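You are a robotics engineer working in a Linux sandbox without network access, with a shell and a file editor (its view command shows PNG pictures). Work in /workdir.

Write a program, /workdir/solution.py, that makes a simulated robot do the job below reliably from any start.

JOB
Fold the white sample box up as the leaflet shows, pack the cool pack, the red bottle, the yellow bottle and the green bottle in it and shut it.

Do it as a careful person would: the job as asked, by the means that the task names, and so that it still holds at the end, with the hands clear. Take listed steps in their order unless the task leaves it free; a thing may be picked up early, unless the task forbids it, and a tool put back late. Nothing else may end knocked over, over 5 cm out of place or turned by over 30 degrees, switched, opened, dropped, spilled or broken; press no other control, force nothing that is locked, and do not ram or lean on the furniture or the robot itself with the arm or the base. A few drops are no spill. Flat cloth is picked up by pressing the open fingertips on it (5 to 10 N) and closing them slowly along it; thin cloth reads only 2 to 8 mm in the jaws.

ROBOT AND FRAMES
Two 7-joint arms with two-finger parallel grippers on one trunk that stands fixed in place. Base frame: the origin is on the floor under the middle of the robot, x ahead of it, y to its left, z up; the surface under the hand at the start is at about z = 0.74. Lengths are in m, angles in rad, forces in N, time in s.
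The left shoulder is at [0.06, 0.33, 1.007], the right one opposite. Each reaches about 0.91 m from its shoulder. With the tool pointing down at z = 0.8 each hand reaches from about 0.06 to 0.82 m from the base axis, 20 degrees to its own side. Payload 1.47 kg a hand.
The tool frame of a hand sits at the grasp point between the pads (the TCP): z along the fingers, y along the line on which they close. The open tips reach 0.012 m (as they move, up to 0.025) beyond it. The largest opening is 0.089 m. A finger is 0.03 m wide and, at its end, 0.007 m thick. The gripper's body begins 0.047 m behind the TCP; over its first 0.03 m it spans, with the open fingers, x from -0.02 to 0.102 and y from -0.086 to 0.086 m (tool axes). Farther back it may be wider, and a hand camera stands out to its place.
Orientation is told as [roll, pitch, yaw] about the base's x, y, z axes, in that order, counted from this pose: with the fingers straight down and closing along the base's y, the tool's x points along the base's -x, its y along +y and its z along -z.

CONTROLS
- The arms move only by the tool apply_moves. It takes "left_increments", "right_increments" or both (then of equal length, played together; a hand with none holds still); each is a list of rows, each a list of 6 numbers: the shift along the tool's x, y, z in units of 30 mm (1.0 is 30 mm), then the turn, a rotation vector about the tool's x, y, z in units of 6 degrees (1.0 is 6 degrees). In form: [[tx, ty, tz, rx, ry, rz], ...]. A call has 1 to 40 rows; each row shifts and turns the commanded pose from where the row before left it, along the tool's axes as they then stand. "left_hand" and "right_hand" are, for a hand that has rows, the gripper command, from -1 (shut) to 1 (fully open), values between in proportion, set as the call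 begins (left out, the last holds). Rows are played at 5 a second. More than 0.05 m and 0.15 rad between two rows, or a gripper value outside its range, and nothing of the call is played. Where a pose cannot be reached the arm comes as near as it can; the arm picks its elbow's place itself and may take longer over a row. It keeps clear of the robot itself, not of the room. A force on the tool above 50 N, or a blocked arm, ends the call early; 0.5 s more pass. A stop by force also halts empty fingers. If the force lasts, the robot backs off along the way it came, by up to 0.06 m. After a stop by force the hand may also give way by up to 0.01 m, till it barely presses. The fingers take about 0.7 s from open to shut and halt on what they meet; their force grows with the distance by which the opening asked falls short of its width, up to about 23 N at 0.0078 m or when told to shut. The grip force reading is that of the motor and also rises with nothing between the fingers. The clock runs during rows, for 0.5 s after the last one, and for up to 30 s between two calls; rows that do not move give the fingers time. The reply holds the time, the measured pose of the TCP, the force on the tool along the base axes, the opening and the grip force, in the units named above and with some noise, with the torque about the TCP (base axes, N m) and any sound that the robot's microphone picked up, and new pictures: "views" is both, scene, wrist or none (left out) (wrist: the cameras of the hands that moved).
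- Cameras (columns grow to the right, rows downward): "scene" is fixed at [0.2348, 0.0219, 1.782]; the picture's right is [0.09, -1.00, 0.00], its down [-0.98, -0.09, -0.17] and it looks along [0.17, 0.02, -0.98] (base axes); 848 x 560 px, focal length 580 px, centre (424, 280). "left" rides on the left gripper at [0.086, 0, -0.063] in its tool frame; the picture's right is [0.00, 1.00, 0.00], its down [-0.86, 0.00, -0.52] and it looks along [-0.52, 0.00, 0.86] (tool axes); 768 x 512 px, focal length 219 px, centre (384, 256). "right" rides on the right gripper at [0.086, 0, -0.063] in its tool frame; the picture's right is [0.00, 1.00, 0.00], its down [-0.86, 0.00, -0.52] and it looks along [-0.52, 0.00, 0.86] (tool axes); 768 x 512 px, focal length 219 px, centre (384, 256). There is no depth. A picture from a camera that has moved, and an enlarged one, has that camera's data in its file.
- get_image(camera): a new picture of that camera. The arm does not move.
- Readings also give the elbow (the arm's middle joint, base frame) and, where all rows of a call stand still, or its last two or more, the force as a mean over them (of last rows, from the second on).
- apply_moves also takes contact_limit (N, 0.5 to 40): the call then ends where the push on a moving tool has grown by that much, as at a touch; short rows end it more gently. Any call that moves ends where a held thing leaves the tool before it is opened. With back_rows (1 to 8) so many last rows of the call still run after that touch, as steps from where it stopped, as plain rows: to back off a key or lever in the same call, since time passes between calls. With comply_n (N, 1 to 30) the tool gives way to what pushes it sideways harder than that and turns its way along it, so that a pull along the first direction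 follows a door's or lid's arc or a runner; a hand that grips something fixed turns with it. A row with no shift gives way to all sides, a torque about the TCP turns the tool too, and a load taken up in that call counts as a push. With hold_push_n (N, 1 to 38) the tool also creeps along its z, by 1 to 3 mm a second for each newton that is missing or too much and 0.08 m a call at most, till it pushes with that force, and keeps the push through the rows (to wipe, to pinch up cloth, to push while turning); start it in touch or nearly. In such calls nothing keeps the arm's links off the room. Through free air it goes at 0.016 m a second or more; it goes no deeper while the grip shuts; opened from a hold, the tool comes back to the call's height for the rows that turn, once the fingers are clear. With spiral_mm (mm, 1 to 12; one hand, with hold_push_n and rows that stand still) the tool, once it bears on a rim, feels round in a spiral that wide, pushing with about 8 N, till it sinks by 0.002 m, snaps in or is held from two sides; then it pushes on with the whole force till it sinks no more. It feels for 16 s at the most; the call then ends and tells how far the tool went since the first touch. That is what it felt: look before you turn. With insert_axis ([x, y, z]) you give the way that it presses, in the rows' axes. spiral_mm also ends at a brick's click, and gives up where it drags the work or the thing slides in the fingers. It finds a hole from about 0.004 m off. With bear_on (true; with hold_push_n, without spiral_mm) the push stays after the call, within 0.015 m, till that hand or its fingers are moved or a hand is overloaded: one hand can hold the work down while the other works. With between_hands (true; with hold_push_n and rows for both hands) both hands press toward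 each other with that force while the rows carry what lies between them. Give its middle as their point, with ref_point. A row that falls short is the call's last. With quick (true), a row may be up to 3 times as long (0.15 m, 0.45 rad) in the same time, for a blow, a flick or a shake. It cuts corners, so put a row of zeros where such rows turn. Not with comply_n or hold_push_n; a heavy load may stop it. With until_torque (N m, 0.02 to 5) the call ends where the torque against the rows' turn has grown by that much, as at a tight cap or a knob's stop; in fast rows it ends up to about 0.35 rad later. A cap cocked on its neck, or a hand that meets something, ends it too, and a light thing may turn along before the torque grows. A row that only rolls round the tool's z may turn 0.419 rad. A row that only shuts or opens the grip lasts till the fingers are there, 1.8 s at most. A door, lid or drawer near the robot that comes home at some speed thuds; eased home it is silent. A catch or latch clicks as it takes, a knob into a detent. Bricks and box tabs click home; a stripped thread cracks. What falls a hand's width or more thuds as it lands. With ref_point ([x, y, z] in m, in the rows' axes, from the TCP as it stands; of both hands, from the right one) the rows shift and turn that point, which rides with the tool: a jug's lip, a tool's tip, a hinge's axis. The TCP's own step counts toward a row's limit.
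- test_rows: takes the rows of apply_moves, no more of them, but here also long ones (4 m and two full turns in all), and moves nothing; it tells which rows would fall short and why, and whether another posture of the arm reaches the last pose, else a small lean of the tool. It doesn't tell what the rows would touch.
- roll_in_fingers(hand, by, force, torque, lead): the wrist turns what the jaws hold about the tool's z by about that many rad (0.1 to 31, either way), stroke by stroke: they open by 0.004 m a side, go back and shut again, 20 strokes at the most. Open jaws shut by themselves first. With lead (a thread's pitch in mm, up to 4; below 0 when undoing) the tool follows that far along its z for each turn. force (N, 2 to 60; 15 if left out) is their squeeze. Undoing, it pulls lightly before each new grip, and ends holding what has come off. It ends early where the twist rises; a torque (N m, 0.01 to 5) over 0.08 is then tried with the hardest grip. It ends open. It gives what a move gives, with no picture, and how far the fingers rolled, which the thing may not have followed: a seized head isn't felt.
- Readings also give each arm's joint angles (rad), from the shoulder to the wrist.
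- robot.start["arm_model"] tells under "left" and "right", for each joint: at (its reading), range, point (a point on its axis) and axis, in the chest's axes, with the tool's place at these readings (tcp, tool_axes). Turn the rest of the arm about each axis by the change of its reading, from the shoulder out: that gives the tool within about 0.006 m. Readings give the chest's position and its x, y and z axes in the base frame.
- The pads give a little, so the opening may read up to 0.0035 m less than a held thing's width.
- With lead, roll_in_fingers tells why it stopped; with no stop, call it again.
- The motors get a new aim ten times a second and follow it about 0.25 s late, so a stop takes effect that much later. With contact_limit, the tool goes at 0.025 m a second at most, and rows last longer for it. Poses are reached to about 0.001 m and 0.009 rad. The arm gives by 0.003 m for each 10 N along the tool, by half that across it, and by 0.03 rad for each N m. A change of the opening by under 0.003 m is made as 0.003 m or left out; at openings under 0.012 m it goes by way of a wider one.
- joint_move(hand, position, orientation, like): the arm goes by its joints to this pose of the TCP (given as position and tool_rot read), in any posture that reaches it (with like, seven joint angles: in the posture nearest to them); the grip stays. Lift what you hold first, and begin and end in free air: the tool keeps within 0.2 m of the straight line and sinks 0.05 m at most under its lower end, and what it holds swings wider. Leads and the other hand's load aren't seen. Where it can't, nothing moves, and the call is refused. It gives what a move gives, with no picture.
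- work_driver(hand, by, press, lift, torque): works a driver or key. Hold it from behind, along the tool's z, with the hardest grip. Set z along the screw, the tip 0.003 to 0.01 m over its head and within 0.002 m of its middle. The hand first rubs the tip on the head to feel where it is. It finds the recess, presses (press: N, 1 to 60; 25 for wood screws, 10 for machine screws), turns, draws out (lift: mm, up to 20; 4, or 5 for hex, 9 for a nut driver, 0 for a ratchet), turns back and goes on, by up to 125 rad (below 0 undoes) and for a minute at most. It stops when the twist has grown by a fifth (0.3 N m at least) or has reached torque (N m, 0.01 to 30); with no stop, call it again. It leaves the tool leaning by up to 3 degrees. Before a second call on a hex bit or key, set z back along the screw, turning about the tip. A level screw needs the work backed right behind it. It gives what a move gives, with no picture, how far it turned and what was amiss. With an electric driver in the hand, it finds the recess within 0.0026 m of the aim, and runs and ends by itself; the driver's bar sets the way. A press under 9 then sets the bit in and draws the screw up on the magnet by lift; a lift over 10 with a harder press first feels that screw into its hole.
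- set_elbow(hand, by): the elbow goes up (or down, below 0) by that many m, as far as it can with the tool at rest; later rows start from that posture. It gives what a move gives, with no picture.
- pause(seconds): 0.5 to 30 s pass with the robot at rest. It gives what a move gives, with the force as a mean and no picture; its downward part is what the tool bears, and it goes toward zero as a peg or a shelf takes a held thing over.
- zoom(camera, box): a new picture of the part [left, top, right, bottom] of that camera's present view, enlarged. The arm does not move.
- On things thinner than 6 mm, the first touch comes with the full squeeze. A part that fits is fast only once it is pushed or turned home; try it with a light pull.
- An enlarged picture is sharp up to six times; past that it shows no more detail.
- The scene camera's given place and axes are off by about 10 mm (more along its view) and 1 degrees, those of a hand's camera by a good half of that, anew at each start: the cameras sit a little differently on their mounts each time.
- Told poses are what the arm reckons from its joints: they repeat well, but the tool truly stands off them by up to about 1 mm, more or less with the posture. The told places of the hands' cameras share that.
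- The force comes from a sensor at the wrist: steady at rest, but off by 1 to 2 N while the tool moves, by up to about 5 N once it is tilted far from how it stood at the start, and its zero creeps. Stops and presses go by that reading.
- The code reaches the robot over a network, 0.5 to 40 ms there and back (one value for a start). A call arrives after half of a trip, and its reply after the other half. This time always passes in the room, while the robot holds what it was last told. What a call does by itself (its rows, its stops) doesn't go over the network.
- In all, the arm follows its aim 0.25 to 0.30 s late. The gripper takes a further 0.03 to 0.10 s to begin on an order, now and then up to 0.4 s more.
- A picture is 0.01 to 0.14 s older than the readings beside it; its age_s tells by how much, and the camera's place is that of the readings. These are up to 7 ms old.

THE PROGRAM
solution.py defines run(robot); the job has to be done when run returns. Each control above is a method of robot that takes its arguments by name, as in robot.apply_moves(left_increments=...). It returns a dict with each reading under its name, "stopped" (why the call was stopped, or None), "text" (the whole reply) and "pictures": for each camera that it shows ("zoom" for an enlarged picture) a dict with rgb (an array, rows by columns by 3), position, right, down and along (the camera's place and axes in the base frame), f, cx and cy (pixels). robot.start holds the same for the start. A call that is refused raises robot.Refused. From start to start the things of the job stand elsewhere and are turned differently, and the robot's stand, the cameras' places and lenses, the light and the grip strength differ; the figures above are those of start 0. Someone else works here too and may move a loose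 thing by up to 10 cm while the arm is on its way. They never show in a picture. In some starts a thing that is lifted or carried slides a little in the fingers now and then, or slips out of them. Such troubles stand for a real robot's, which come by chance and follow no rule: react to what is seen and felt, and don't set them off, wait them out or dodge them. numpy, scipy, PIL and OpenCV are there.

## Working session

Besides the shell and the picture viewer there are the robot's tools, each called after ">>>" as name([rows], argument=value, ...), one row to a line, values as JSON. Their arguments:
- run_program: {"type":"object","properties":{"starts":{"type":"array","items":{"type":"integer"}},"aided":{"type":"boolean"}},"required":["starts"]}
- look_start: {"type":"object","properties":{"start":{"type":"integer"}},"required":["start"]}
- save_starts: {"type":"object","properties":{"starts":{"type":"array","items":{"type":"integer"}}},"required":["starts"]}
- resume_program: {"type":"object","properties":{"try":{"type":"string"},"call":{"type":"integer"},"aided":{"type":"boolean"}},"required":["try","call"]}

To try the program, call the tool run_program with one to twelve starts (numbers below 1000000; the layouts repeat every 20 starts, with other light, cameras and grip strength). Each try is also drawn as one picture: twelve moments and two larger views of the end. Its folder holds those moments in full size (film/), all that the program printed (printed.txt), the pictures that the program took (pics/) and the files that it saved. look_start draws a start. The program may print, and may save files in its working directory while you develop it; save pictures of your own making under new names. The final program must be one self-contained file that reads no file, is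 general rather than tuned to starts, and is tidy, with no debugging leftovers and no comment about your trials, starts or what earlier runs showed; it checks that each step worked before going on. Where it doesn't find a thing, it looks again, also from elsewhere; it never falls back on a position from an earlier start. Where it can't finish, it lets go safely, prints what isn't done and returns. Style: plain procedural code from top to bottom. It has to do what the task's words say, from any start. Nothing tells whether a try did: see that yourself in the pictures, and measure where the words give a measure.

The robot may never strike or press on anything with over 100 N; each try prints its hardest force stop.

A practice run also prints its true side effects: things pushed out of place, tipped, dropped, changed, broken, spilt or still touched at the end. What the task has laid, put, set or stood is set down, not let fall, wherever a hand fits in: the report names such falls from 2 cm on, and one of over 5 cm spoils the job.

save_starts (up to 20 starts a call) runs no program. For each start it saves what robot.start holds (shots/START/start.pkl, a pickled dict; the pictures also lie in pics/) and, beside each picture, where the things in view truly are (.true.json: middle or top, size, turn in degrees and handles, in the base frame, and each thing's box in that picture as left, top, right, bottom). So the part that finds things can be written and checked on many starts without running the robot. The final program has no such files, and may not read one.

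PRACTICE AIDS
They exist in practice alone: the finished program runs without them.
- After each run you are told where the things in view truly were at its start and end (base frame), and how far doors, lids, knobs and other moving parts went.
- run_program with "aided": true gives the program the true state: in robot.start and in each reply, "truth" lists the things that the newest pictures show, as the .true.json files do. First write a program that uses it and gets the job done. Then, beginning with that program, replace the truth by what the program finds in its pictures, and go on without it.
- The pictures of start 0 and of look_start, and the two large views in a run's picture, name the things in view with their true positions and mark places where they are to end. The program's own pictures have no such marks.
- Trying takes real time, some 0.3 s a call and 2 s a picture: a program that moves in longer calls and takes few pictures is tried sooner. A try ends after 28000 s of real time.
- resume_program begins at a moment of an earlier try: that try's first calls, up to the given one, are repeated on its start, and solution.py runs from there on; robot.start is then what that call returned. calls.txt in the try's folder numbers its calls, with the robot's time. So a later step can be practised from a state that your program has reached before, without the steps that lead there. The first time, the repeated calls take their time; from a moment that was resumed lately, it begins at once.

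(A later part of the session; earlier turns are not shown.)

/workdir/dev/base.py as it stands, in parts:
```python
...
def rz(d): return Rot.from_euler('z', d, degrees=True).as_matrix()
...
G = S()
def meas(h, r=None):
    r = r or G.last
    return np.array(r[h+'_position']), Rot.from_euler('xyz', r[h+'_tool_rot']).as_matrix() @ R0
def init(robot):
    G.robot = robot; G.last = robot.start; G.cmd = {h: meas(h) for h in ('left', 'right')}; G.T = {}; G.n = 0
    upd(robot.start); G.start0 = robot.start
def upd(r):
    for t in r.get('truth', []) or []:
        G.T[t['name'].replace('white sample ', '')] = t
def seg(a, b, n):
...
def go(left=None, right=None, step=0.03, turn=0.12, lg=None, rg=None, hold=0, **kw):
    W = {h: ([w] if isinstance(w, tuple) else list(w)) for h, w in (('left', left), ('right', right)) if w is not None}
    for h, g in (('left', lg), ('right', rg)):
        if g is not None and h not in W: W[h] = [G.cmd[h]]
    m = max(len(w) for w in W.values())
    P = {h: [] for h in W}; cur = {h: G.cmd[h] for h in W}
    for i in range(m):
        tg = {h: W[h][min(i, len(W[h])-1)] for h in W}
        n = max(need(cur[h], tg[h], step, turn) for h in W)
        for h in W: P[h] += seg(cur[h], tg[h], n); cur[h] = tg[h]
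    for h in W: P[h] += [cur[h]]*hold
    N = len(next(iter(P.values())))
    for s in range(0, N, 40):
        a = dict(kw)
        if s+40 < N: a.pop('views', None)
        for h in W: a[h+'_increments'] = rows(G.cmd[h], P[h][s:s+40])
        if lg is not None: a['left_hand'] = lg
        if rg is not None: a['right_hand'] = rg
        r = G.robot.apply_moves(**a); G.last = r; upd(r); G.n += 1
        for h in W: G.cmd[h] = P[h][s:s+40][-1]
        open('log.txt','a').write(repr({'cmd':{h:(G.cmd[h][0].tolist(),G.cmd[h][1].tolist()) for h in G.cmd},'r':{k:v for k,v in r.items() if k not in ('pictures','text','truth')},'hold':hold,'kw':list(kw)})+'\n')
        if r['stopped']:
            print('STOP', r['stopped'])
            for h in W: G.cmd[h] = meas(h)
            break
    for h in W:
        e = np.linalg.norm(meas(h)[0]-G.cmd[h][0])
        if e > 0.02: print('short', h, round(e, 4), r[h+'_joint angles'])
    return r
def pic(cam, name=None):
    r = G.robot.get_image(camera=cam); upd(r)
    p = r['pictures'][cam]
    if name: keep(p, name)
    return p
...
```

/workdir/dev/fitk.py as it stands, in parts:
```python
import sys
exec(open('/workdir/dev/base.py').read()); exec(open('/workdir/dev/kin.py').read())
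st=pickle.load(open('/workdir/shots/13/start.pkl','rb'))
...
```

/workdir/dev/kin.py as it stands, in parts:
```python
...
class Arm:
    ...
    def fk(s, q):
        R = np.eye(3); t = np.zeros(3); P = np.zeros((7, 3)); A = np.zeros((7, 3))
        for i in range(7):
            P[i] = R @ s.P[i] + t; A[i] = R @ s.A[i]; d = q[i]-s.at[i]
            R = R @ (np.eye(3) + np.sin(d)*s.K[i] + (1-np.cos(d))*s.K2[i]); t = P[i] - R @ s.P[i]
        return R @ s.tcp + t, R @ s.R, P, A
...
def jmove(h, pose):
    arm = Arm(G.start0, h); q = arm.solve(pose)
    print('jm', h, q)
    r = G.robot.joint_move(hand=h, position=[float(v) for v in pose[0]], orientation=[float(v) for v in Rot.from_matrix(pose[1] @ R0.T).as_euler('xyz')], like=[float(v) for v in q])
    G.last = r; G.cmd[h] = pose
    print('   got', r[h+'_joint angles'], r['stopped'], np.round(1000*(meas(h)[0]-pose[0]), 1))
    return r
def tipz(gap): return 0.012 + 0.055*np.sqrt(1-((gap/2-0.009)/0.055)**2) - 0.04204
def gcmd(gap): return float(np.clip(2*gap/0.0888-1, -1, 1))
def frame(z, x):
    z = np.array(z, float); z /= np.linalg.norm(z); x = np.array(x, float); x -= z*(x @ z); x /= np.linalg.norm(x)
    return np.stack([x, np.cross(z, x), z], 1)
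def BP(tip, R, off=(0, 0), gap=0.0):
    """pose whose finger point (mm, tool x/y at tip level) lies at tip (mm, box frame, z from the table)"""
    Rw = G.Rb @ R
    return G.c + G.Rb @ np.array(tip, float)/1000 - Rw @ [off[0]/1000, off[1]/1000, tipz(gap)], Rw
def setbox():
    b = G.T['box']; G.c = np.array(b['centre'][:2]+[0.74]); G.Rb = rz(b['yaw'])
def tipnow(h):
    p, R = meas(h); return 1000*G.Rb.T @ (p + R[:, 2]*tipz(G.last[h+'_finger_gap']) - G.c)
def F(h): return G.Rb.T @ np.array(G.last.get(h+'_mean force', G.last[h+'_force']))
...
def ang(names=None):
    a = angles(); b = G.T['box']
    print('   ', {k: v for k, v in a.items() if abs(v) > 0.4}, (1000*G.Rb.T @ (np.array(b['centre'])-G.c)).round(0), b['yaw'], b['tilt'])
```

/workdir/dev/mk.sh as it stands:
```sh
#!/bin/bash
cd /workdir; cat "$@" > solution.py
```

View /tmp/m.png

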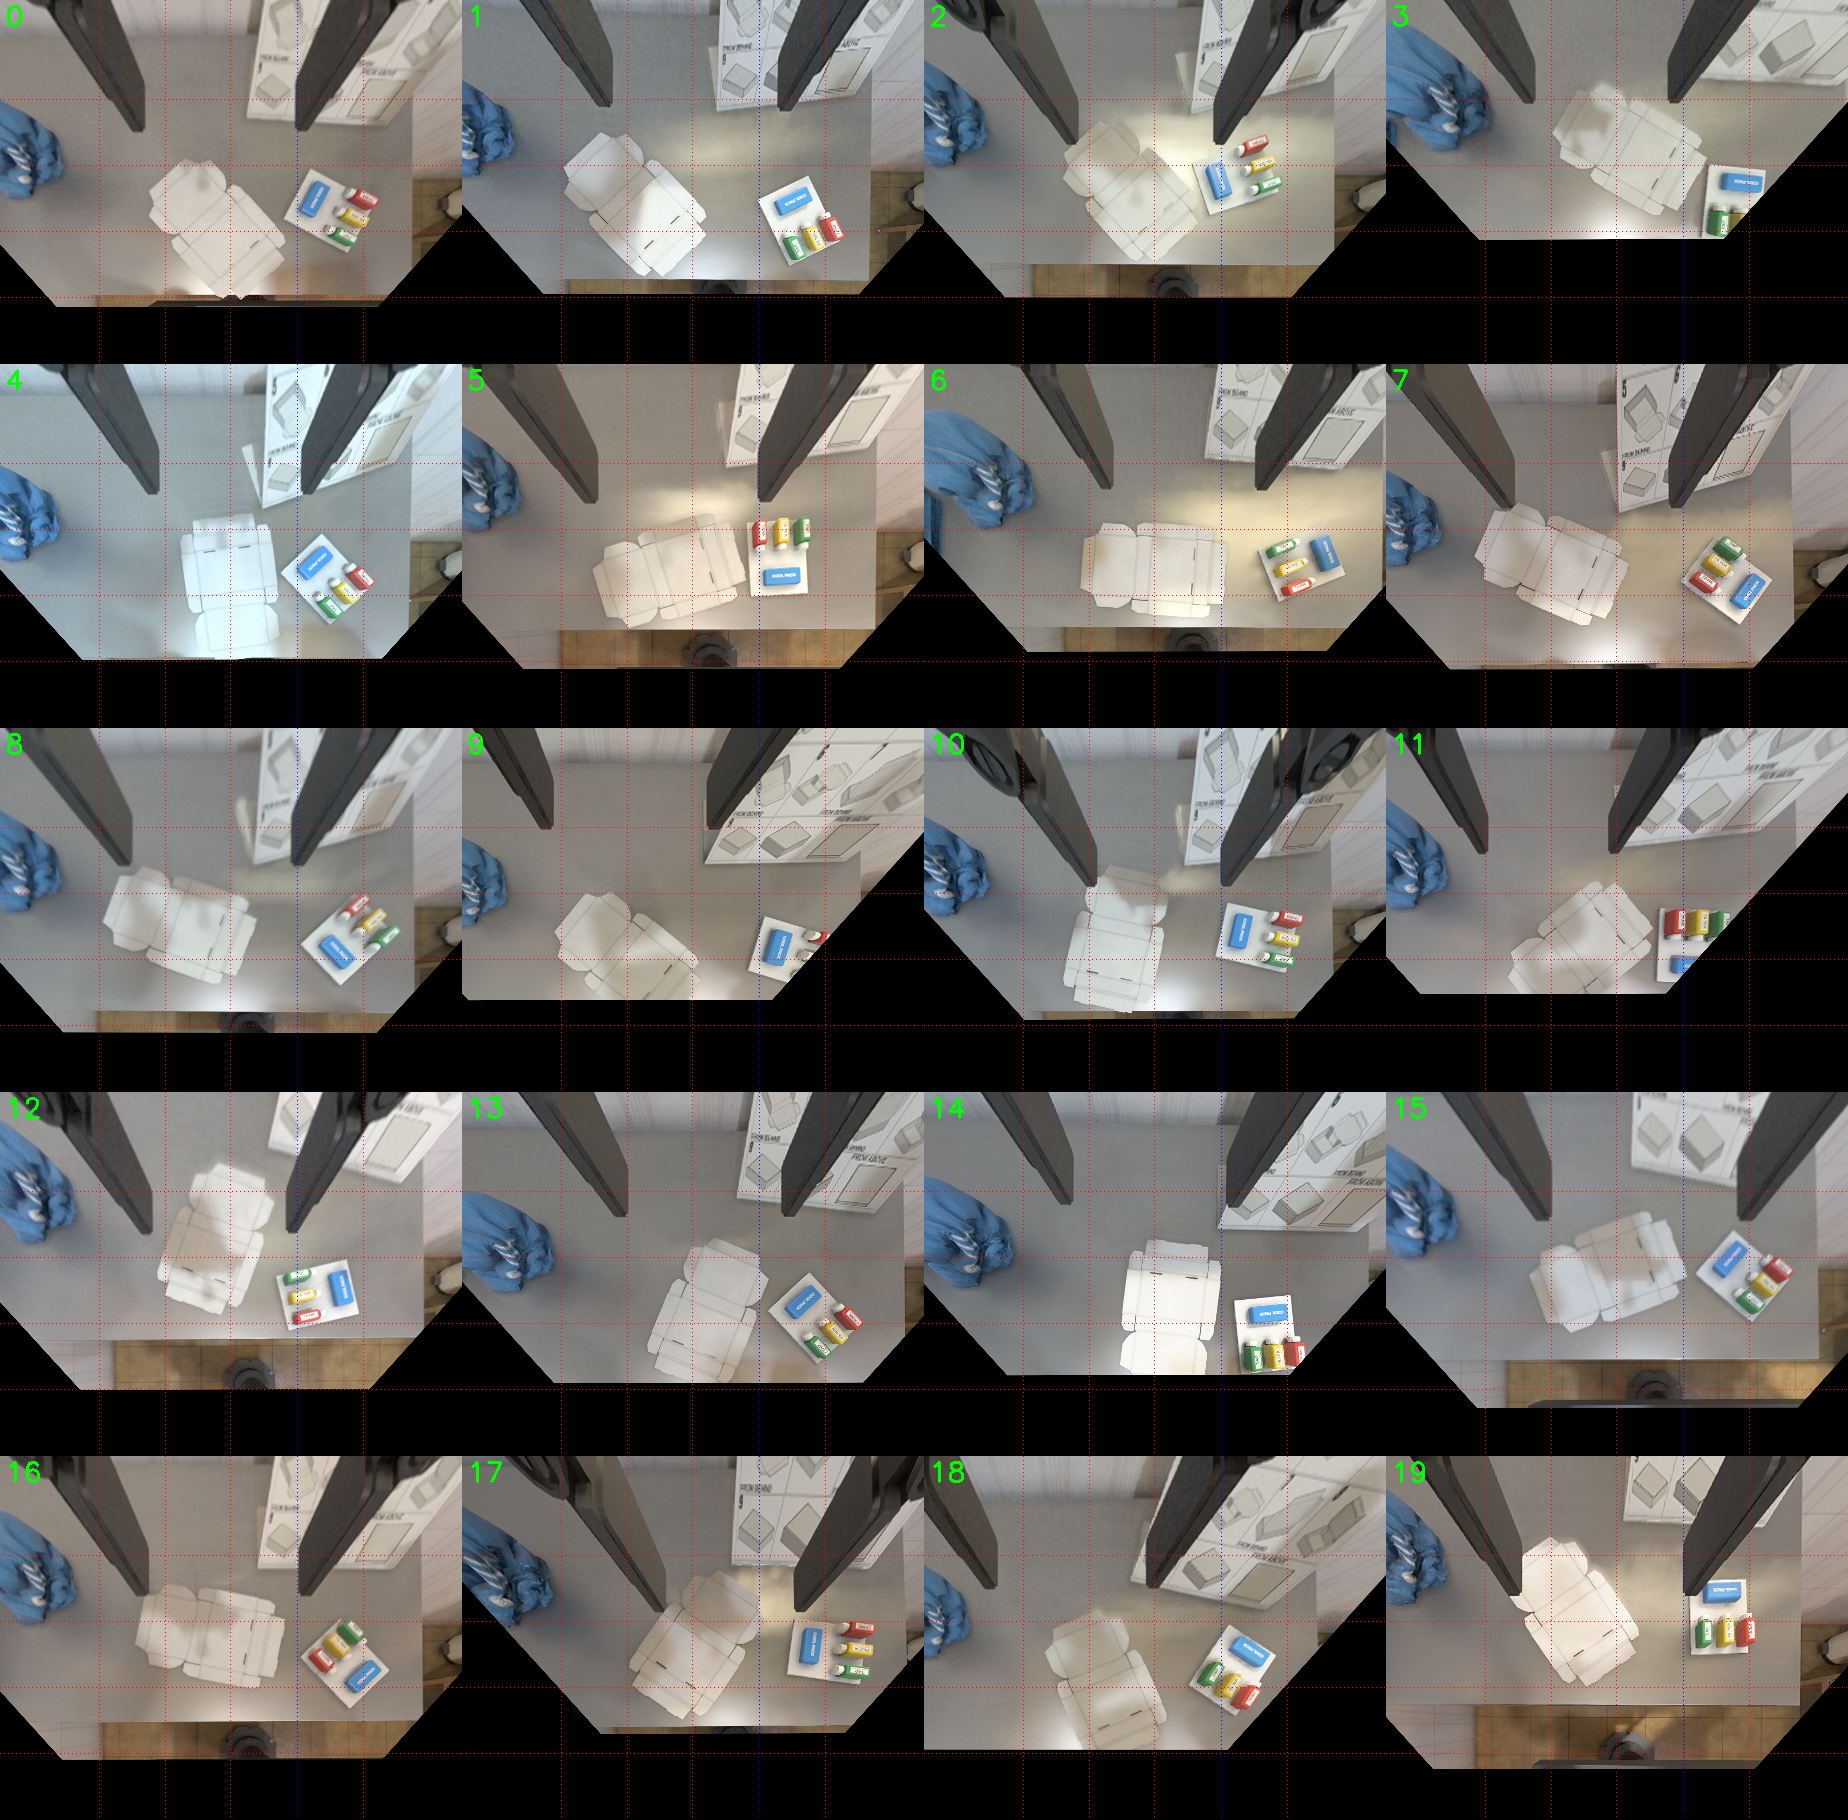

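```bash
cd /workdir; python3 - <<'E'
import re
s=open('dev/kin.py').read()
a=s.index('def setbox'); b=s.index('def tipnow')
s=s[:a]+'''PIV = {'box left side': (-96.5, 0), 'box right side': (96.5, 0), 'box front wall': (0, -69), 'box back wall': (0, 69)}
def setbox():
    b = G.T['box']; A = [(0, 0)]; B = [b['centre'][:2]]
    for k, v in PIV.items():
        if k in G.T and G.T[k]['n'] == b['n']: A.append(v); B.append(G.T[k]['pivot'][:2])
    A = np.array(A)/1000; B = np.array(B); y = b['yaw']
    if len(A) > 3:
        H = (A-A.mean(0)).T @ (B-B.mean(0)); y2 = np.degrees(np.arctan2(H[0, 1]-H[1, 0], H[0, 0]+H[1, 1])); y += np.clip((y2-y+180) % 360-180, -0.5, 0.5)*0.7
    G.Rb = rz(y); G.yaw = y; G.c = np.r_[(B - A @ G.Rb[:2, :2].T).mean(0), 0.74]
'''+s[b:]
s=s.replace("""(1000*G.Rb.T @ (np.array(b['centre'])-G.c)).round(0), b['yaw'], b['tilt'])""","""(1000*G.Rb.T @ (np.array(b['centre'])-G.c)).round(0), b['yaw'], b['tilt'], 't %.0f' % G.last['time'], 'call', G.calls)""")
open('dev/kin.py','w').write(s)
s=open('dev/base.py').read()
s=s.replace("G.T[t['name'].replace('white sample ', '')] = t","G.T[t['name'].replace('white sample ', '')] = dict(t, n=G.calls)")
s=s.replace("G.T = {}; G.n = 0","G.T = {}; G.n = 0; G.calls = -1").replace("def upd(r):\n","def upd(r):\n    G.calls += 1\n")
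s=s.replace("""        open('log.txt','a').write(repr({'cmd':{h:(G.cmd[h][0].tolist(),G.cmd[h][1].tolist()) for h in G.cmd},'r':{k:v for k,v in r.items() if k not in ('pictures','text','truth')},'hold':hold,'kw':list(kw)})+'\\n')\n""","""        for k in r:
            if 'sound' in k or 'heard' in k: print('SOUND', k, r[k])\n""")
open('dev/base.py','w').write(s)
s=open('dev/kin.py').read()
s=s.replace("G.last = r; G.cmd[h] = pose\n    print('   got', r[h+'_joint angles'], r['stopped'], np.round(1000*(meas(h)[0]-pose[0]), 1))","G.last = r; G.cmd[h] = pose; upd(r)").replace("    print('jm', h, q)\n","    print('jm', h, q.round(2))\n")
open('dev/kin.py','w').write(s)
E
cat > dev/ops.py <<'E'
UP = np.array([0, 0, 1.0]); EX = np.array([1.0, 0, 0]); EY = np.array([0, 1.0, 0])
GIVE = np.array([0.9, 0.78, 1.05, 1.25, 0.8, 1.2, 1.0])*1e-3
def unit(v): v = np.array(v, float); return v/np.linalg.norm(v)
def axrot(a, d): return Rot.from_rotvec(unit(a)*np.radians(d)).as_matrix()
def cs(d): return np.cos(np.radians(d)), np.sin(np.radians(d))
def V(*a): return np.array(a, float)
def mv(h, w, **kw): return go(**{h: w}, **kw)
def grip(h, gap, hold=4, **kw): return go(**{h[0]+'g': gcmd(gap)}, hold=hold, **kw)
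def other(h): return 'left' if h == 'right' else 'right'
def look(tag='', cam='scene', name=None):
    pic(cam, name); print(tag, end=' '); ang()
def comp(h):
    """mm of give for each N on the tip, box axes"""
    p, R, P, A = Arm(G.start0, h).fk(np.array(G.last[h+'_joint angles']))
    J = np.cross(A, p + R[:, 2]*0.024 - P).T
    return G.Rb.T @ (1000*(J*GIVE) @ J.T + 0.19*np.eye(3) + 0.08*np.outer(R[:, 2], R[:, 2])) @ G.Rb
def shift(h, d):
    p, R = G.cmd[h]; return (p + G.Rb @ np.array(d, float)/1000, R)
def reach(R, m): return 15*abs(m @ R[:, 0]) + 7*abs(m @ R[:, 1])
def press(h, xy, R, force=25, z=3.4):
    t = V(*xy, z+reach(R, UP)*0.9)
    mv(h, BP(t+UP*8, R), step=0.02, hold=2); F0 = F(h)
    mv(h, [BP(t, R), BP(t - comp(h) @ UP*force, R)], step=0.004, hold=2)
    for i in range(3):
        e = F(h) - F0 - UP*force
        if np.linalg.norm(e) < 3.5: break
        mv(h, shift(h, comp(h) @ e), hold=2)
    print('press', h, i, tipnow(h).round(1), (F(h)-F0).round(1))
def rise(h, dz=100): mv(h, shift(h, UP*dz))
def lift(h, R, hinge, out, L, force, tan, upto, stops=(10, 25)):
    hinge = np.array(hinge, float); out = np.array(out, float)
    e = hinge + out*(L+reach(R, out)); e[2] = 0.4
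    mv(h, [BP(e+out*6+UP*14, R), BP(e+out*6+UP*5, R)], step=0.02, hold=2); F0 = F(h); C = comp(h)
    mv(h, BP(e+out*6-C @ UP*4, R), step=0.003, hold=2); z0 = tipnow(h)[2]
    print('  table', tipnow(h).round(1), (F(h)-F0).round(1))
    mv(h, shift(h, -out*8.5), step=0.003, hold=2)
    want = out*force + UP*2.5
    for i in range(5):
        d = F(h) - F0 - want; print('  pre', (tipnow(h)-e).round(1), (F(h)-F0).round(1))
        if tipnow(h)[2] > z0+1.5: print('RODE'); return False
        if abs(d @ out) < 0.15*force and abs(d[2]) < 2: break
        if (F(h)-F0) @ out < 3: mv(h, shift(h, -out*2), hold=2)
        else: mv(h, shift(h, C @ d), hold=2)
    t0 = tipnow(h); c0 = 1000*G.Rb.T @ (G.cmd[h][0] + G.cmd[h][1][:, 2]*tipz(0) - G.c) + C @ (F(h)-F0)
    def axes(a):
        c, s = cs(a); return out*c + UP*s, UP*c - out*s
    def at(a):
        er, et = axes(a)
        return BP(c0 + L*(er-out) - 1.5*(et-UP) - C @ (er*force - et*tan*min(1, a/13)), R)
    a0 = 0
    for a in (*stops, upto):
        mv(h, [at(b) for b in np.arange(a0+2.5, a+0.1, 2.5)], step=0.01, hold=2); a0 = a
        er, et = axes(a); d = tipnow(h) - t0 + out*L; f = F(h)-F0
        print('  a', a, 'meas %.1f r %.1f rad %.1f tan %.1f' % (np.degrees(np.arctan2(d[2], d @ out)), np.linalg.norm(d), f @ er, -f @ et))
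        c0 = c0 + C @ er*np.clip(f @ er - force, -4, 4)*0.7
    t = tipnow(h)
    mv(h, [BP(t+out*8+UP*3, R), BP(e+out*12+UP*(t[2]+3), R)], step=0.015)
    return True
def holdR(h): return frame([0.12, 0, -1], [0, 1, 0]) if h == 'left' else frame([-0.45, 0.1, -1], [0, 1, 0])
def fold(w, RW, hinge, out, L, hxy, RH, force=11, tan=4.5, crush=20):
    h = other(w); hinge = V(*hinge, 1.5); out = V(*out, 0); half = reach(RW, out)
    go(**{h: BP([*hxy, 70], RH), w: BP(hinge+out*(L+15)+UP*70, RW)})
    press(h, hxy, RH, 30)
    lift(w, RW, hinge, out, L, force, tan, 50)
    r = L-10
    def at(th):
        c, sn = cs(th)
        if th < 90: return hinge + out*(L*c+1.5*sn+half) + UP*min(r, L*sn-10)
        return hinge + out*(r*c+1.5*sn+half) + UP*(r*sn-1.5*c)
    mv(w, BP(hinge+out*(L+15)+UP*3.5, RW), hold=2); F0 = F(w)
    mv(w, [BP(at(t), RW) for t in range(20, 141, 10)], step=0.012, hold=2); print('  140', tipnow(w).round(1), (F(w)-F0).round(1))
    rise(h, 70)
    for t in (155, 170, 180):
        mv(w, BP(at(t) - comp(w) @ UP*(4 if t < 180 else crush/2), RW), step=0.005, hold=2); print('  ', t, tipnow(w).round(1), (F(w)-F0).round(1)); look()
    mv(w, [BP(at(t), RW) for t in range(170, 79, -15)] + [BP(hinge+out*25+UP*(r+5), RW), BP(hinge+out*25+UP*70, RW)], step=0.02); look('free')
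def side(s, w):
    fold(w, frame([0, 0, -1], [0, 1, 0]), (96.5*s, 0), (s, 0), 43, (-45 if s > 0 else 25, 0), holdR(other(w)))
def ear(s, t, w, top=170, hxy=None):
    """s: +1 right, t: -1 front / +1 back"""
    h = other(w); hxy = hxy or [-45*s, -25*t]; RH = holdR(h); RW = frame(-UP, EY)
    o = V(96.5*s, 65.8*t, 8)
    def at(a, gap=0, r=34):
        c, sn = cs(a); d = c*t*EY - sn*s*EX; m = -sn*t*EY - c*s*EX
        return o + r*d - m*(1.5+gap+reach(RW, m))
    go(**{h: BP([*hxy, 70], RH), w: BP(at(0, 22)+UP*60, RW)})
    press(h, hxy, RH, 20)
    mv(w, BP(at(0, 22), RW), hold=2); F0 = F(w)
    mv(w, [BP(at(b), RW) for b in np.arange(0, top+1, 10)], step=0.012, hold=2); print('  top', tipnow(w).round(1), (F(w)-F0).round(1)); look('held')
    mv(w, [BP(at(b), RW) for b in np.arange(top, 69, -20)] + [BP(at(70)+UP*60, RW)]); rise(h, 70); look('free')
def drag(h, c1, yaw1, s=-1, cam=1, force=18):
    R = frame(-UP, EX*cam); g = 0.0888; t = V(111*s, 178, 3.4); M = V(0, 0.057, 0)
    jmove(h, BP(t+UP*80, R, gap=g)); mv(h, BP(t+UP*6, R, gap=g), hold=2); F0 = F(h)
    mv(h, BP(t-comp(h) @ UP*force, R, gap=g), step=0.003, hold=2); print('drag press', tipnow(h).round(1), (F(h)-F0).round(1))
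    m0 = G.c+G.Rb @ M; y0 = G.yaw; m1 = V(*c1, 0.74)+rz(yaw1) @ M; n = 3; k0 = 0
    for k1 in np.linspace(0, 1, n+1)[1:]:
        W = []; d = comp(h) @ UP*force
        for k in np.linspace(k0, k1, 5)[1:]:
            G.Rb = rz(y0+k*(yaw1-y0)); G.c = m0 + k*(m1-m0) - G.Rb @ M; W.append(BP(t-d, R, gap=g))
        mv(h, W, step=0.012, turn=0.07, hold=2); k0 = k1; print('  ', (tipnow(h)-t).round(1), F(h).round(1))
    rise(h, 60); look('dragged')
E
cat > dev/e8.py <<'E'
def run(robot):
    init(robot); look(); setbox()
    RR = frame([0, 0, -1], [0, 1, 0])
    drag('left', [0.46, 0.25], -72); setbox()
    mv('left', BP([-60, 0, 120], RR))
    jmove('right', BP([170, 0, 120], RR))
    go(lg=-1, rg=-1, hold=3)
    side(1, 'right'); setbox()
    side(-1, 'left'); setbox()
    ear(-1, -1, 'left'); setbox()
    ear(1, -1, 'right'); setbox()
E
sed -i 's/^def init(robot):/def init(robot):\n    G.c = np.zeros(3); G.Rb = np.eye(3)/' dev/base.py
dev/mk.sh dev/base.py dev/kin.py dev/ops.py dev/e8.py; python3 -c "import ast;ast.parse(open('solution.py').read())"
```

```text
(no output)
```

>>> run_program(starts=[6], aided=true)

```text
start 6: the program ran to its end; ended at 127 s after 80 calls; force stops 2, the hardest at 133 N; side effects: none; picture: runs/016_start6/film.png
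truly, at the start (base frame, m): white sample box middle [0.473, 0.152, 0.741], turned -4.0 degrees; cool pack middle [0.52, -0.296, 0.758], turned -68.0 degrees; white sample box inside top [0.473, 0.154, 0.743], turned -4.0 degrees; red bottle middle [0.421, -0.214, 0.763], turned -68.0 degrees; yellow bottle middle [0.477, -0.191, 0.763], turned -68.0 degrees; green bottle middle [0.532, -0.168, 0.763], turned -68.0 degrees; white sample board middle [0.497, -0.24, 0.744], turned -68.0 degrees; white sample box front wall middle [0.466, 0.061, 0.741], turned to -0.0 degrees (shut 90.0, open 0.0); white sample box left side middle [0.355, 0.16, 0.741], turned to 0.0 degrees (shut 90.0, open 0.0); white sample box wall top middle [0.465, 0.037, 0.741], turned to -0.0 degrees (shut 90.0, open 0.0); white sample box back wall middle [0.479, 0.243, 0.741], turned to -0.0 degrees (shut 90.0, open 0.0); white sample box left front ear middle [0.349, 0.067, 0.741], turned to -0.0 degrees (shut 90.0, open 0.0); white sample box inner wall middle [0.463, 0.012, 0.741], turned to 0.0 degrees (shut 90.0, open 0.0); white sample box left back ear middle [0.361, 0.25, 0.741], turned to 0.0 degrees (shut 90.0, open 0.0); white sample box right side middle [0.591, 0.144, 0.741], turned to 0.0 degrees (shut 90.0, open 0.0); white sample box right front ear middle [0.584, 0.051, 0.741], turned to -0.0 degrees (shut 90.0, open 0.0)
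truly, at the end (base frame, m): white sample box middle [0.505, 0.195, 0.742], turned -51.0 degrees; cool pack middle [0.52, -0.296, 0.758], turned -68.0 degrees; white sample box inside top [0.506, 0.196, 0.743], turned -51.0 degrees; red bottle middle [0.421, -0.214, 0.763], turned -68.0 degrees; yellow bottle middle [0.477, -0.191, 0.763], turned -68.0 degrees; green bottle middle [0.532, -0.168, 0.763], turned -68.0 degrees; white sample box right front ear middle [0.496, 0.057, 0.762], turned to -0.8 degrees (shut 90.0, open 0.0); white sample box left side middle [0.435, 0.283, 0.757], turned to 44.0 degrees (shut 90.0, open 0.0); white sample box left back ear middle [0.505, 0.339, 0.756], turned to -0.3 degrees (shut 90.0, open 0.0); white sample box back wall middle [0.576, 0.252, 0.742], turned to 0.0 degrees (shut 90.0, open 0.0); white sample box right side middle [0.568, 0.116, 0.763], turned to 76.0 degrees (shut 90.0, open 0.0); white sample box front wall middle [0.434, 0.138, 0.742], turned to 0.0 degrees (shut 90.0, open 0.0); white sample box wall top middle [0.415, 0.123, 0.742], turned to -0.1 degrees (shut 90.0, open 0.0); white sample box inner wall middle [0.395, 0.108, 0.742], turned to 0.4 degrees (shut 90.0, open 0.0); white sample box left front ear middle [0.362, 0.225, 0.756], turned to -1.5 degrees (shut 90.0, open 0.0); white sample box right back ear middle [0.639, 0.172, 0.762], turned to -0.9 degrees (shut 90.0, open 0.0)
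truly, parts that move: white sample box front wall turns from 90 (shut) to 0 (open) degrees: -0 at the start, -0 to 1 on the way, 0 at the end; white sample box left side turns from 90 (shut) to 0 (open) degrees: 0 at the start, 0 to 134.2 on the way, 44 at the end; white sample box wall top turns from 90 (shut) to 0 (open) degrees: -0 at the start, -0.1 to 0.1 on the way, -0.1 at the end; white sample box back wall turns from 90 (shut) to 0 (open) degrees: -0 at the start, -0.5 to -0 on the way, 0 at the end; white sample box left front ear turns from 90 (shut) to 0 (open) degrees: -0 at the start, -1.5 to 0.5 on the way, -1.5 at the end; white sample box inner wall turns from 90 (shut) to 0 (open) degrees: 0 at the start, 0 to 0.4 on the way, 0.4 at the end; white sample box left back ear turns from 90 (shut) to 0 (open) degrees: 0 at the start, -0.3 to 0 on the way, -0.3 at the end; white sample box right side turns from 90 (shut) to 0 (open) degrees: 0 at the start, 0 to 134.1 on the way, 76 at the end
.   2.] -66.0 0 t 60 call 36
short right 0.026 [0.712, 0.848, 0.271, 1.546, 0.314, 0.483, 0.202]
short right 0.0294 [0.709, 0.85, 0.274, 1.548, 0.316, 0.482, 0.201]
press right 1 [25.4 -0.5  4.8] [ 0.1  0.2 29.5]
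  table [-153.2   -1.5    0.1] [ 0.6 -0.4  1.9]
  pre [ 1.  -1.8 -0.4] [-3.3 -0.1  2.6]
  pre [ 1.5 -1.5 -0.3] [-8.   0.   3.2]
  pre [ 1.9 -1.5 -0.3] [-10.4  -0.    1.5]
  a 10 meas 9.3 r 42.7 rad 10.0 tan 3.1
  a 25 meas 24.7 r 42.6 rad 9.0 tan 4.3
  a 50 meas 50.7 r 42.5 rad 8.7 tan 4.0
  140 [-80.9  -0.3  25. ] [-3.6  0.4  1.1]
   155 [-75.3  -1.1  15.7] [-0.3 -0.1  0.4]
     {'left side': 72.7, 'right side': 66.9} [49. -1.  2.] -64.0 0 t 91 call 54
   170 [-71.8  -1.5   7.4] [-0.4  0.2  0.4]
     {'left side': 71.6, 'right side': 66.9} [53. -1.  2.] -63.0 0 t 93 call 56
   180 [-72.2  -2.   -0. ] [-0.9  0.1  3.8]
     {'left side': 66.7, 'right side': 66.9} [56. -1.  2.] -63.0 0 t 94 call 58
free     {'left side': 66.7, 'right side': 66.9} [57. -1.  2.] -63.0 0 t 97 call 60
press right 1 [48.7 25.3  5.2] [ 1.1 -0.  19.9]
STOP stopped in row 3 (left hand): the force on the tool passed its limit at 133 N (the readings are from after the stop); the commanded pose is now the measured one
STOP stopped in row 4 (left hand): the force on the tool passed its limit at 61 N (the readings are from after the stop); the commanded pose is now the measured one
  top [-110.4  -98.2   33.3] [-0.4  0.1  0.7]
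held     {'front wall': 1.0, 'left side': 73.1, 'back wall': -0.5, 'left front ear': 0.5, 'right side': 60.5} [3. 4. 2.] -62.0 1 t 106 call 67
short right 0.0221 [0.571, 0.702, 0.269, 1.541, 0.291, 0.702, 0.101]
free     {'front wall': 0.6, 'left side': 43.9, 'left front ear': -1.5, 'right side': 60.5} [55. 35.  2.] -51.0 0 t 110 call 70
short right 0.0218 [0.606, 0.487, 0.089, 1.73, -0.066, 0.908, 0.051]
press left 1 [-45.1  24.2   2.8] [-0.5 -0.  20.6]
short right 0.0234 [0.606, 0.586, 0.084, 1.758, -0.08, 0.778, 0.061]
short right 0.0231 [0.686, 0.805, 0.093, 1.382, -0.099, 0.941, 0.127]
  top [ 82.3 -26.6  29.9] [ 0.6 -1.8  0.1]
held     {'left side': 44.0, 'left front ear': -1.5, 'right side': 125.5, 'right front ear': -0.7, 'left lid wing': 0.6, 'right back ear': -0.7} [-0.  0.  1.] -51.0 0 t 123 call 77
short right 0.0213 [0.681, 0.513, 0.115, 1.689, -0.087, 0.922, 0.154]
free     {'left side': 44.0, 'left front ear': -1.5, 'right side': 76.0, 'right front ear': -0.8, 'left lid wing': 0.6, 'right back ear': -0.9} [-2. -2.  2.] -51.0 0 t 127 call 80
```

```bash
cd /workdir; head -32 runs/016_start6/printed.txt; sed -n 60,68p runs/016_start6/calls.txt | cut -c1-200; ls runs/016_start6/film
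```

```text
     {} [473. 152. 741.] -4.0 0 t 0 call 1
jm left [-0.02 -0.3  -0.    2.77 -0.    0.67 -0.09]
drag press [-113.   177.8    2.9] [-2.8  1.4 16.6]
   [-3.5 -2.2 -1. ] [-3.2 -6.2 16.9]
   [-3.5 -4.  -1.1] [-1.9 -6.6 17.3]
   [-2.9 -5.3 -0.8] [-2.1 -6.6 17.1]
dragged     {} [ 18. -13.   2.] -63.0 0 t 16 call 9
jm right [ 0.72  0.59 -0.01  1.46  0.    1.09  0.24]
press left 1 [-45.5  -0.2   2.7] [-0.5  0.4 30.6]
  table [152.7  -0.8   0.1] [0.5 0.9 2.9]
  pre [ 0.9 -0.5 -0.3] [ 3.  -0.9  5.3]
  pre [-1.3 -0.7 -0.2] [7.4 1.4 1.8]
  pre [-1.7 -0.7 -0.2] [11.2 -2.1  3.7]
  a 10 meas 11.3 r 42.5 rad 10.0 tan 2.9
  a 25 meas 26.4 r 42.5 rad 10.6 tan 4.1
  a 50 meas 53.0 r 42.4 rad 8.7 tan 3.8
  140 [81.6 -0.2 24.4] [ 3.1 -1.   1. ]
   155 [74.4 -1.7 14.3] [ 0.2 -0.1  0.1]
     {'right side': 74.5} [-48.   2.   2.] -66.0 0 t 55 call 30
   170 [71.5 -1.7  6. ] [ 0.2 -0.   0.1]
     {'right side': 73.2} [-52.   2.   2.] -66.0 0 t 56 call 32
   180 [72.2 -1.7  0.1] [ 1.7 -1.3  7. ]
     {'right side': 66.9} [-56.   3.   1.] -66.0 0 t 58 call 34
free     {'right side': 66.9} [-56.   2.   2.] -66.0 0 t 60 call 36
short right 0.026 [0.712, 0.848, 0.271, 1.546, 0.314, 0.483, 0.202]
short right 0.0294 [0.709, 0.85, 0.274, 1.548, 0.316, 0.482, 0.201]
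press right 1 [25.4 -0.5  4.8] [ 0.1  0.2 29.5]
  table [-153.2   -1.5    0.1] [ 0.6 -0.4  1.9]
  pre [ 1.  -1.8 -0.4] [-3.3 -0.1  2.6]
  pre [ 1.5 -1.5 -0.3] [-8.   0.   3.2]
  pre [ 1.9 -1.5 -0.3] [-10.4  -0.    1.5]
  a 10 meas 9.3 r 42.7 rad 10.0 tan 3.1
60 96.7 s get_image
61 98.5 s apply_moves
62 100.0 s apply_moves
63 102.4 s apply_moves
64 103.6 s apply_moves
65 104.7 s apply_moves
66 105.9 s apply_moves
67 105.9 s get_image
68 108.7 s apply_moves
00_0s.png
01_12s.png
02_30s.png
03_43s.png
04_55s.png
05_60s.png
06_79s.png
07_91s.png
08_97s.png
09_106s.png
10_123s.png
11_127s.png
```

View /workdir/runs/016_start6/film.png

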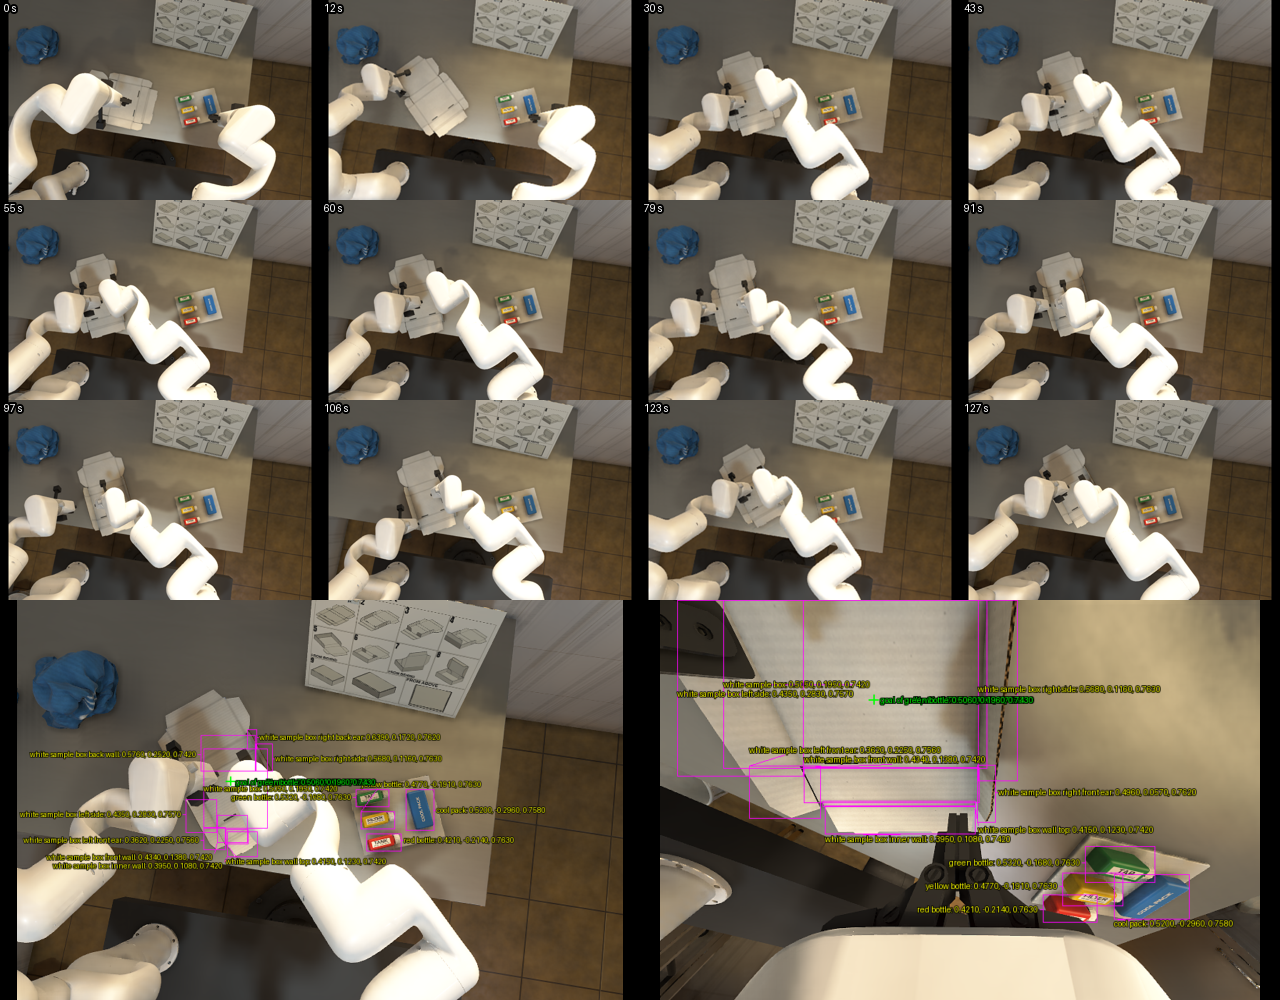

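```bash
cd /workdir; python3 - <<'E'
s=open('dev/base.py').read()
s=s.replace("def init(robot):","def init(robot, n=0):").replace("G.start0 = robot.start","G.start0 = robot.start if 'arm_model' in robot.start else pickle.load(open(f'/workdir/shots/{n}/start.pkl', 'rb'))")
s=s.replace("""            for h in W: G.cmd[h] = meas(h)
            break""","""            for h in G.cmd: G.cmd[h] = meas(h)
            raise RuntimeError('stopped')""")
s=s.replace("if e > 0.02: print","if e > 0.02 and np.linalg.norm(r[h+'_force']) < 8: print")
open('dev/base.py','w').write(s)
s=open('dev/ops.py').read()
s=s.replace("""    rise(h, 70)
    for t in (155""","""    for t in (155""")
s=s.replace("BP(hinge+out*25+UP*70, RW)], step=0.02); look('free')","BP(hinge+out*30+UP*70, RW)], step=0.02); rise(h, 80); look('free')")
s=s.replace("(-45 if s > 0 else 25, 0)","(-55 if s > 0 else 40, 0)")
s=s.replace("mv(h, BP(t+UP*8, R), step=0.02, hold=2); F0","down(h, BP(t+UP*8, R)); F0")
s=s.replace("mv(h, [BP(e+out*6+UP*14, R), BP(e+out*6+UP*5, R)], step=0.02, hold=2); F0","down(h, BP(e+out*6+UP*5, R)); F0")
s=s.replace("mv(w, BP(hinge+out*(L+15)+UP*3.5, RW), hold=2)","down(w, BP(hinge+out*(L+15)+UP*3.5, RW))")
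s=s.replace("mv(w, BP(at(0, 22), RW), hold=2); F0","down(w, BP(at(0, 28), RW)); F0")
s=s.replace("BP(at(0, 22)+UP*60, RW)","BP(at(0, 28)+UP*60, RW)")
s=s.replace("def rise(","def down(h, w): mv(h, w, step=0.02, hold=2, contact_limit=6)\ndef rise(")
open('dev/ops.py','w').write(s)
E
cat > dev/e8.py <<'E'
def run(robot):
    init(robot, 6); look(); setbox()
    RR = frame([0, 0, -1], [0, 1, 0])
    mv('left', BP([-60, 0, 120], RR))
    jmove('right', BP([170, 0, 120], RR))
    go(lg=-1, rg=-1, hold=3)
    side(1, 'right'); setbox()
    side(-1, 'left'); setbox()
E
dev/mk.sh dev/base.py dev/kin.py dev/ops.py dev/e8.py
```

```text
(no output)
```

>>> resume_program(try="runs/016_start6", call=9, aided=true)

```text
start 6: the program ran to its end; ended at 106 s after 53 calls; force stops 0; side effects: none; picture: runs/017_start6/film.png
truly, at the start (base frame, m): white sample box middle [0.473, 0.152, 0.741], turned -4.0 degrees; cool pack middle [0.52, -0.296, 0.758], turned -68.0 degrees; white sample box inside top [0.473, 0.154, 0.743], turned -4.0 degrees; red bottle middle [0.421, -0.214, 0.763], turned -68.0 degrees; yellow bottle middle [0.477, -0.191, 0.763], turned -68.0 degrees; green bottle middle [0.532, -0.168, 0.763], turned -68.0 degrees; white sample board middle [0.497, -0.24, 0.744], turned -68.0 degrees; white sample box front wall middle [0.466, 0.061, 0.741], turned to -0.0 degrees (shut 90.0, open 0.0); white sample box left side middle [0.355, 0.16, 0.741], turned to 0.0 degrees (shut 90.0, open 0.0); white sample box wall top middle [0.465, 0.037, 0.741], turned to -0.0 degrees (shut 90.0, open 0.0); white sample box back wall middle [0.479, 0.243, 0.741], turned to -0.0 degrees (shut 90.0, open 0.0); white sample box left front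 ear middle [0.349, 0.067, 0.741], turned to -0.0 degrees (shut 90.0, open 0.0); white sample box inner wall middle [0.463, 0.012, 0.741], turned to 0.0 degrees (shut 90.0, open 0.0); white sample box left back ear middle [0.361, 0.25, 0.741], turned to 0.0 degrees (shut 90.0, open 0.0); white sample box right side middle [0.591, 0.144, 0.741], turned to 0.0 degrees (shut 90.0, open 0.0); white sample box right front ear middle [0.584, 0.051, 0.741], turned to -0.0 degrees (shut 90.0, open 0.0)
truly, at the end (base frame, m): white sample box middle [0.443, 0.225, 0.742], turned -63.0 degrees; cool pack middle [0.52, -0.296, 0.758], turned -68.0 degrees; white sample box inside top [0.444, 0.226, 0.743], turned -63.0 degrees; red bottle middle [0.421, -0.214, 0.763], turned -68.0 degrees; yellow bottle middle [0.477, -0.191, 0.763], turned -68.0 degrees; green bottle middle [0.532, -0.168, 0.763], turned -68.0 degrees; white sample box right side middle [0.489, 0.136, 0.763], turned to 80.8 degrees (shut 90.0, open 0.0); white sample box left side middle [0.398, 0.312, 0.763], turned to 86.3 degrees (shut 90.0, open 0.0); white sample box left back ear middle [0.466, 0.364, 0.762], turned to -38.5 degrees (shut 90.0, open 0.0); white sample box left front ear middle [0.313, 0.287, 0.762], turned to -38.4 degrees (shut 90.0, open 0.0); white sample box right front ear middle [0.417, 0.083, 0.76], turned to -32.5 degrees (shut 90.0, open 0.0); white sample box right back ear middle [0.571, 0.163, 0.76], turned to -35.9 degrees (shut 90.0, open 0.0); white sample box front wall middle [0.362, 0.183, 0.742], turned to 0.1 degrees (shut 90.0, open 0.0); white sample box back wall middle [0.523, 0.266, 0.742], turned to 0.0 degrees (shut 90.0, open 0.0); white sample box wall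 top middle [0.34, 0.172, 0.742], turned to -0.0 degrees (shut 90.0, open 0.0); white sample box inner wall middle [0.318, 0.16, 0.742], turned to -0.0 degrees (shut 90.0, open 0.0)
truly, parts that move: white sample box front wall turns from 90 (shut) to 0 (open) degrees: -0 at the start, -0 to 0.1 on the way, 0.1 at the end; white sample box left side turns from 90 (shut) to 0 (open) degrees: 0 at the start, 0 to 161.2 on the way, 86.3 at the end; white sample box wall top turns from 90 (shut) to 0 (open) degrees: -0 at the start, -0 to -0 on the way, -0 at the end; white sample box back wall turns from 90 (shut) to 0 (open) degrees: -0 at the start, -0 to 0.4 on the way, 0 at the end; white sample box left front ear turns from 90 (shut) to 0 (open) degrees: -0 at the start, -78.9 to -0 on the way, -38.4 at the end; white sample box inner wall turns from 90 (shut) to 0 (open) degrees: 0 at the start, 0 to 0 on the way, -0 at the end; white sample box left back ear turns from 90 (shut) to 0 (open) degrees: 0 at the start, -78.9 to 0 on the way, -38.5 at the end; white sample box right side turns from 90 (shut) to 0 (open) degrees: 0 at the start, 0 to 160.6 on the way, 80.8 at the end
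     {} [453. 229. 742.] -63.0 0 t 16 call 1
jm right [ 0.72  0.59 -0.01  1.46  0.    1.09  0.24]
press left 1 [-55.4  -0.2   2.6] [ 0.4  0.7 28.4]
  table [152.7  -0.8   0.2] [ 0.8 -2.   4.3]
  pre [ 0.4 -0.3 -0.2] [ 2.9 -0.5  4.6]
  pre [-0.5 -0.4 -0.1] [ 3.9 -1.2  5.4]
  pre [-1.7 -0.6 -0.2] [8.6 2.4 1.2]
  pre [-1.8 -0.5 -0.2] [11.  -1.3  2.7]
  a 10 meas 10.7 r 42.7 rad 10.7 tan 3.2
  a 25 meas 25.1 r 42.4 rad 10.1 tan 4.5
  a 50 meas 51.2 r 42.6 rad 8.7 tan 4.2
  140 [81.4 -0.4 24.3] [ 3.1 -0.4  1.1]
   155 [77.7 -0.5 20.5] [ 6.1 -4.8  9.9]
     {'right back ear': -15.2, 'right side': 141.9, 'right front ear': -15.2} [-0. -0.  1.] -63.0 0 t 59 call 22
   170 [75.4  0.  17.3] [ 8.4 -8.5 17.5]
     {'right back ear': -30.7, 'right side': 147.8, 'right front ear': -30.8} [-0. -0.  1.] -63.0 0 t 61 call 24
   180 [72.4 -0.1 11.7] [ 5.7 -7.4 22.3]
     {'right back ear': -77.4, 'right side': 160.6, 'right front ear': -77.4} [-1.  0.  1.] -63.0 0 t 62 call 26
free     {'right back ear': -37.0, 'right side': 84.2, 'right front ear': -37.0} [-3. -3.  2.] -62.0 0 t 66 call 29
press right 1 [43.5  1.2  6.4] [ 0.2 -0.1 29.8]
  table [-152.9   -0.7    0.2] [-0.6 -0.8  2.7]
  pre [ 1.1 -1.1 -0.3] [-4.9  0.4  2.7]
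  pre [ 1.6 -0.9 -0.3] [-8.5 -1.2  2.3]
  pre [ 2.3 -1.2 -0.2] [-10.8   0.8   1.7]
  a 10 meas 9.7 r 43.2 rad 9.1 tan 2.5
  a 25 meas 22.7 r 43.0 rad 10.2 tan 6.0
  a 50 meas 49.1 r 41.9 rad 7.0 tan 4.3
  140 [-78.6   0.9  26.3] [-1.2 -0.3  3.9]
   155 [-73.9   1.2  21.3] [-4.5 -1.3 13.1]
     {'left back ear': -17.2, 'left side': 142.7, 'right back ear': -37.0, 'left front ear': -17.2, 'right side': 81.2, 'right front ear': -34.6} [2. 0. 1.] -62.0 0 t 100 call 46
   170 [-70.3   1.   16.2] [-7.4 -5.2 22.9]
     {'left back ear': -48.5, 'left side': 152.8, 'right back ear': -37.0, 'left front ear': -48.5, 'right side': 81.2, 'right front ear': -34.6} [2. 0. 1.] -62.0 0 t 101 call 48
   180 [-68.6   1.1  12.2] [-3.9 -5.  27.9]
     {'left back ear': -78.9, 'left side': 161.2, 'right back ear': -37.0, 'left front ear': -78.9, 'right side': 81.2, 'right front ear': -34.6} [2. 0. 1.] -62.0 0 t 102 call 50
free     {'left back ear': -38.5, 'left side': 86.3, 'right back ear': -35.9, 'left front ear': -38.4, 'right side': 80.8, 'right front ear': -32.5} [ 2. -7.  2.] -63.0 0 t 106 call 53
```

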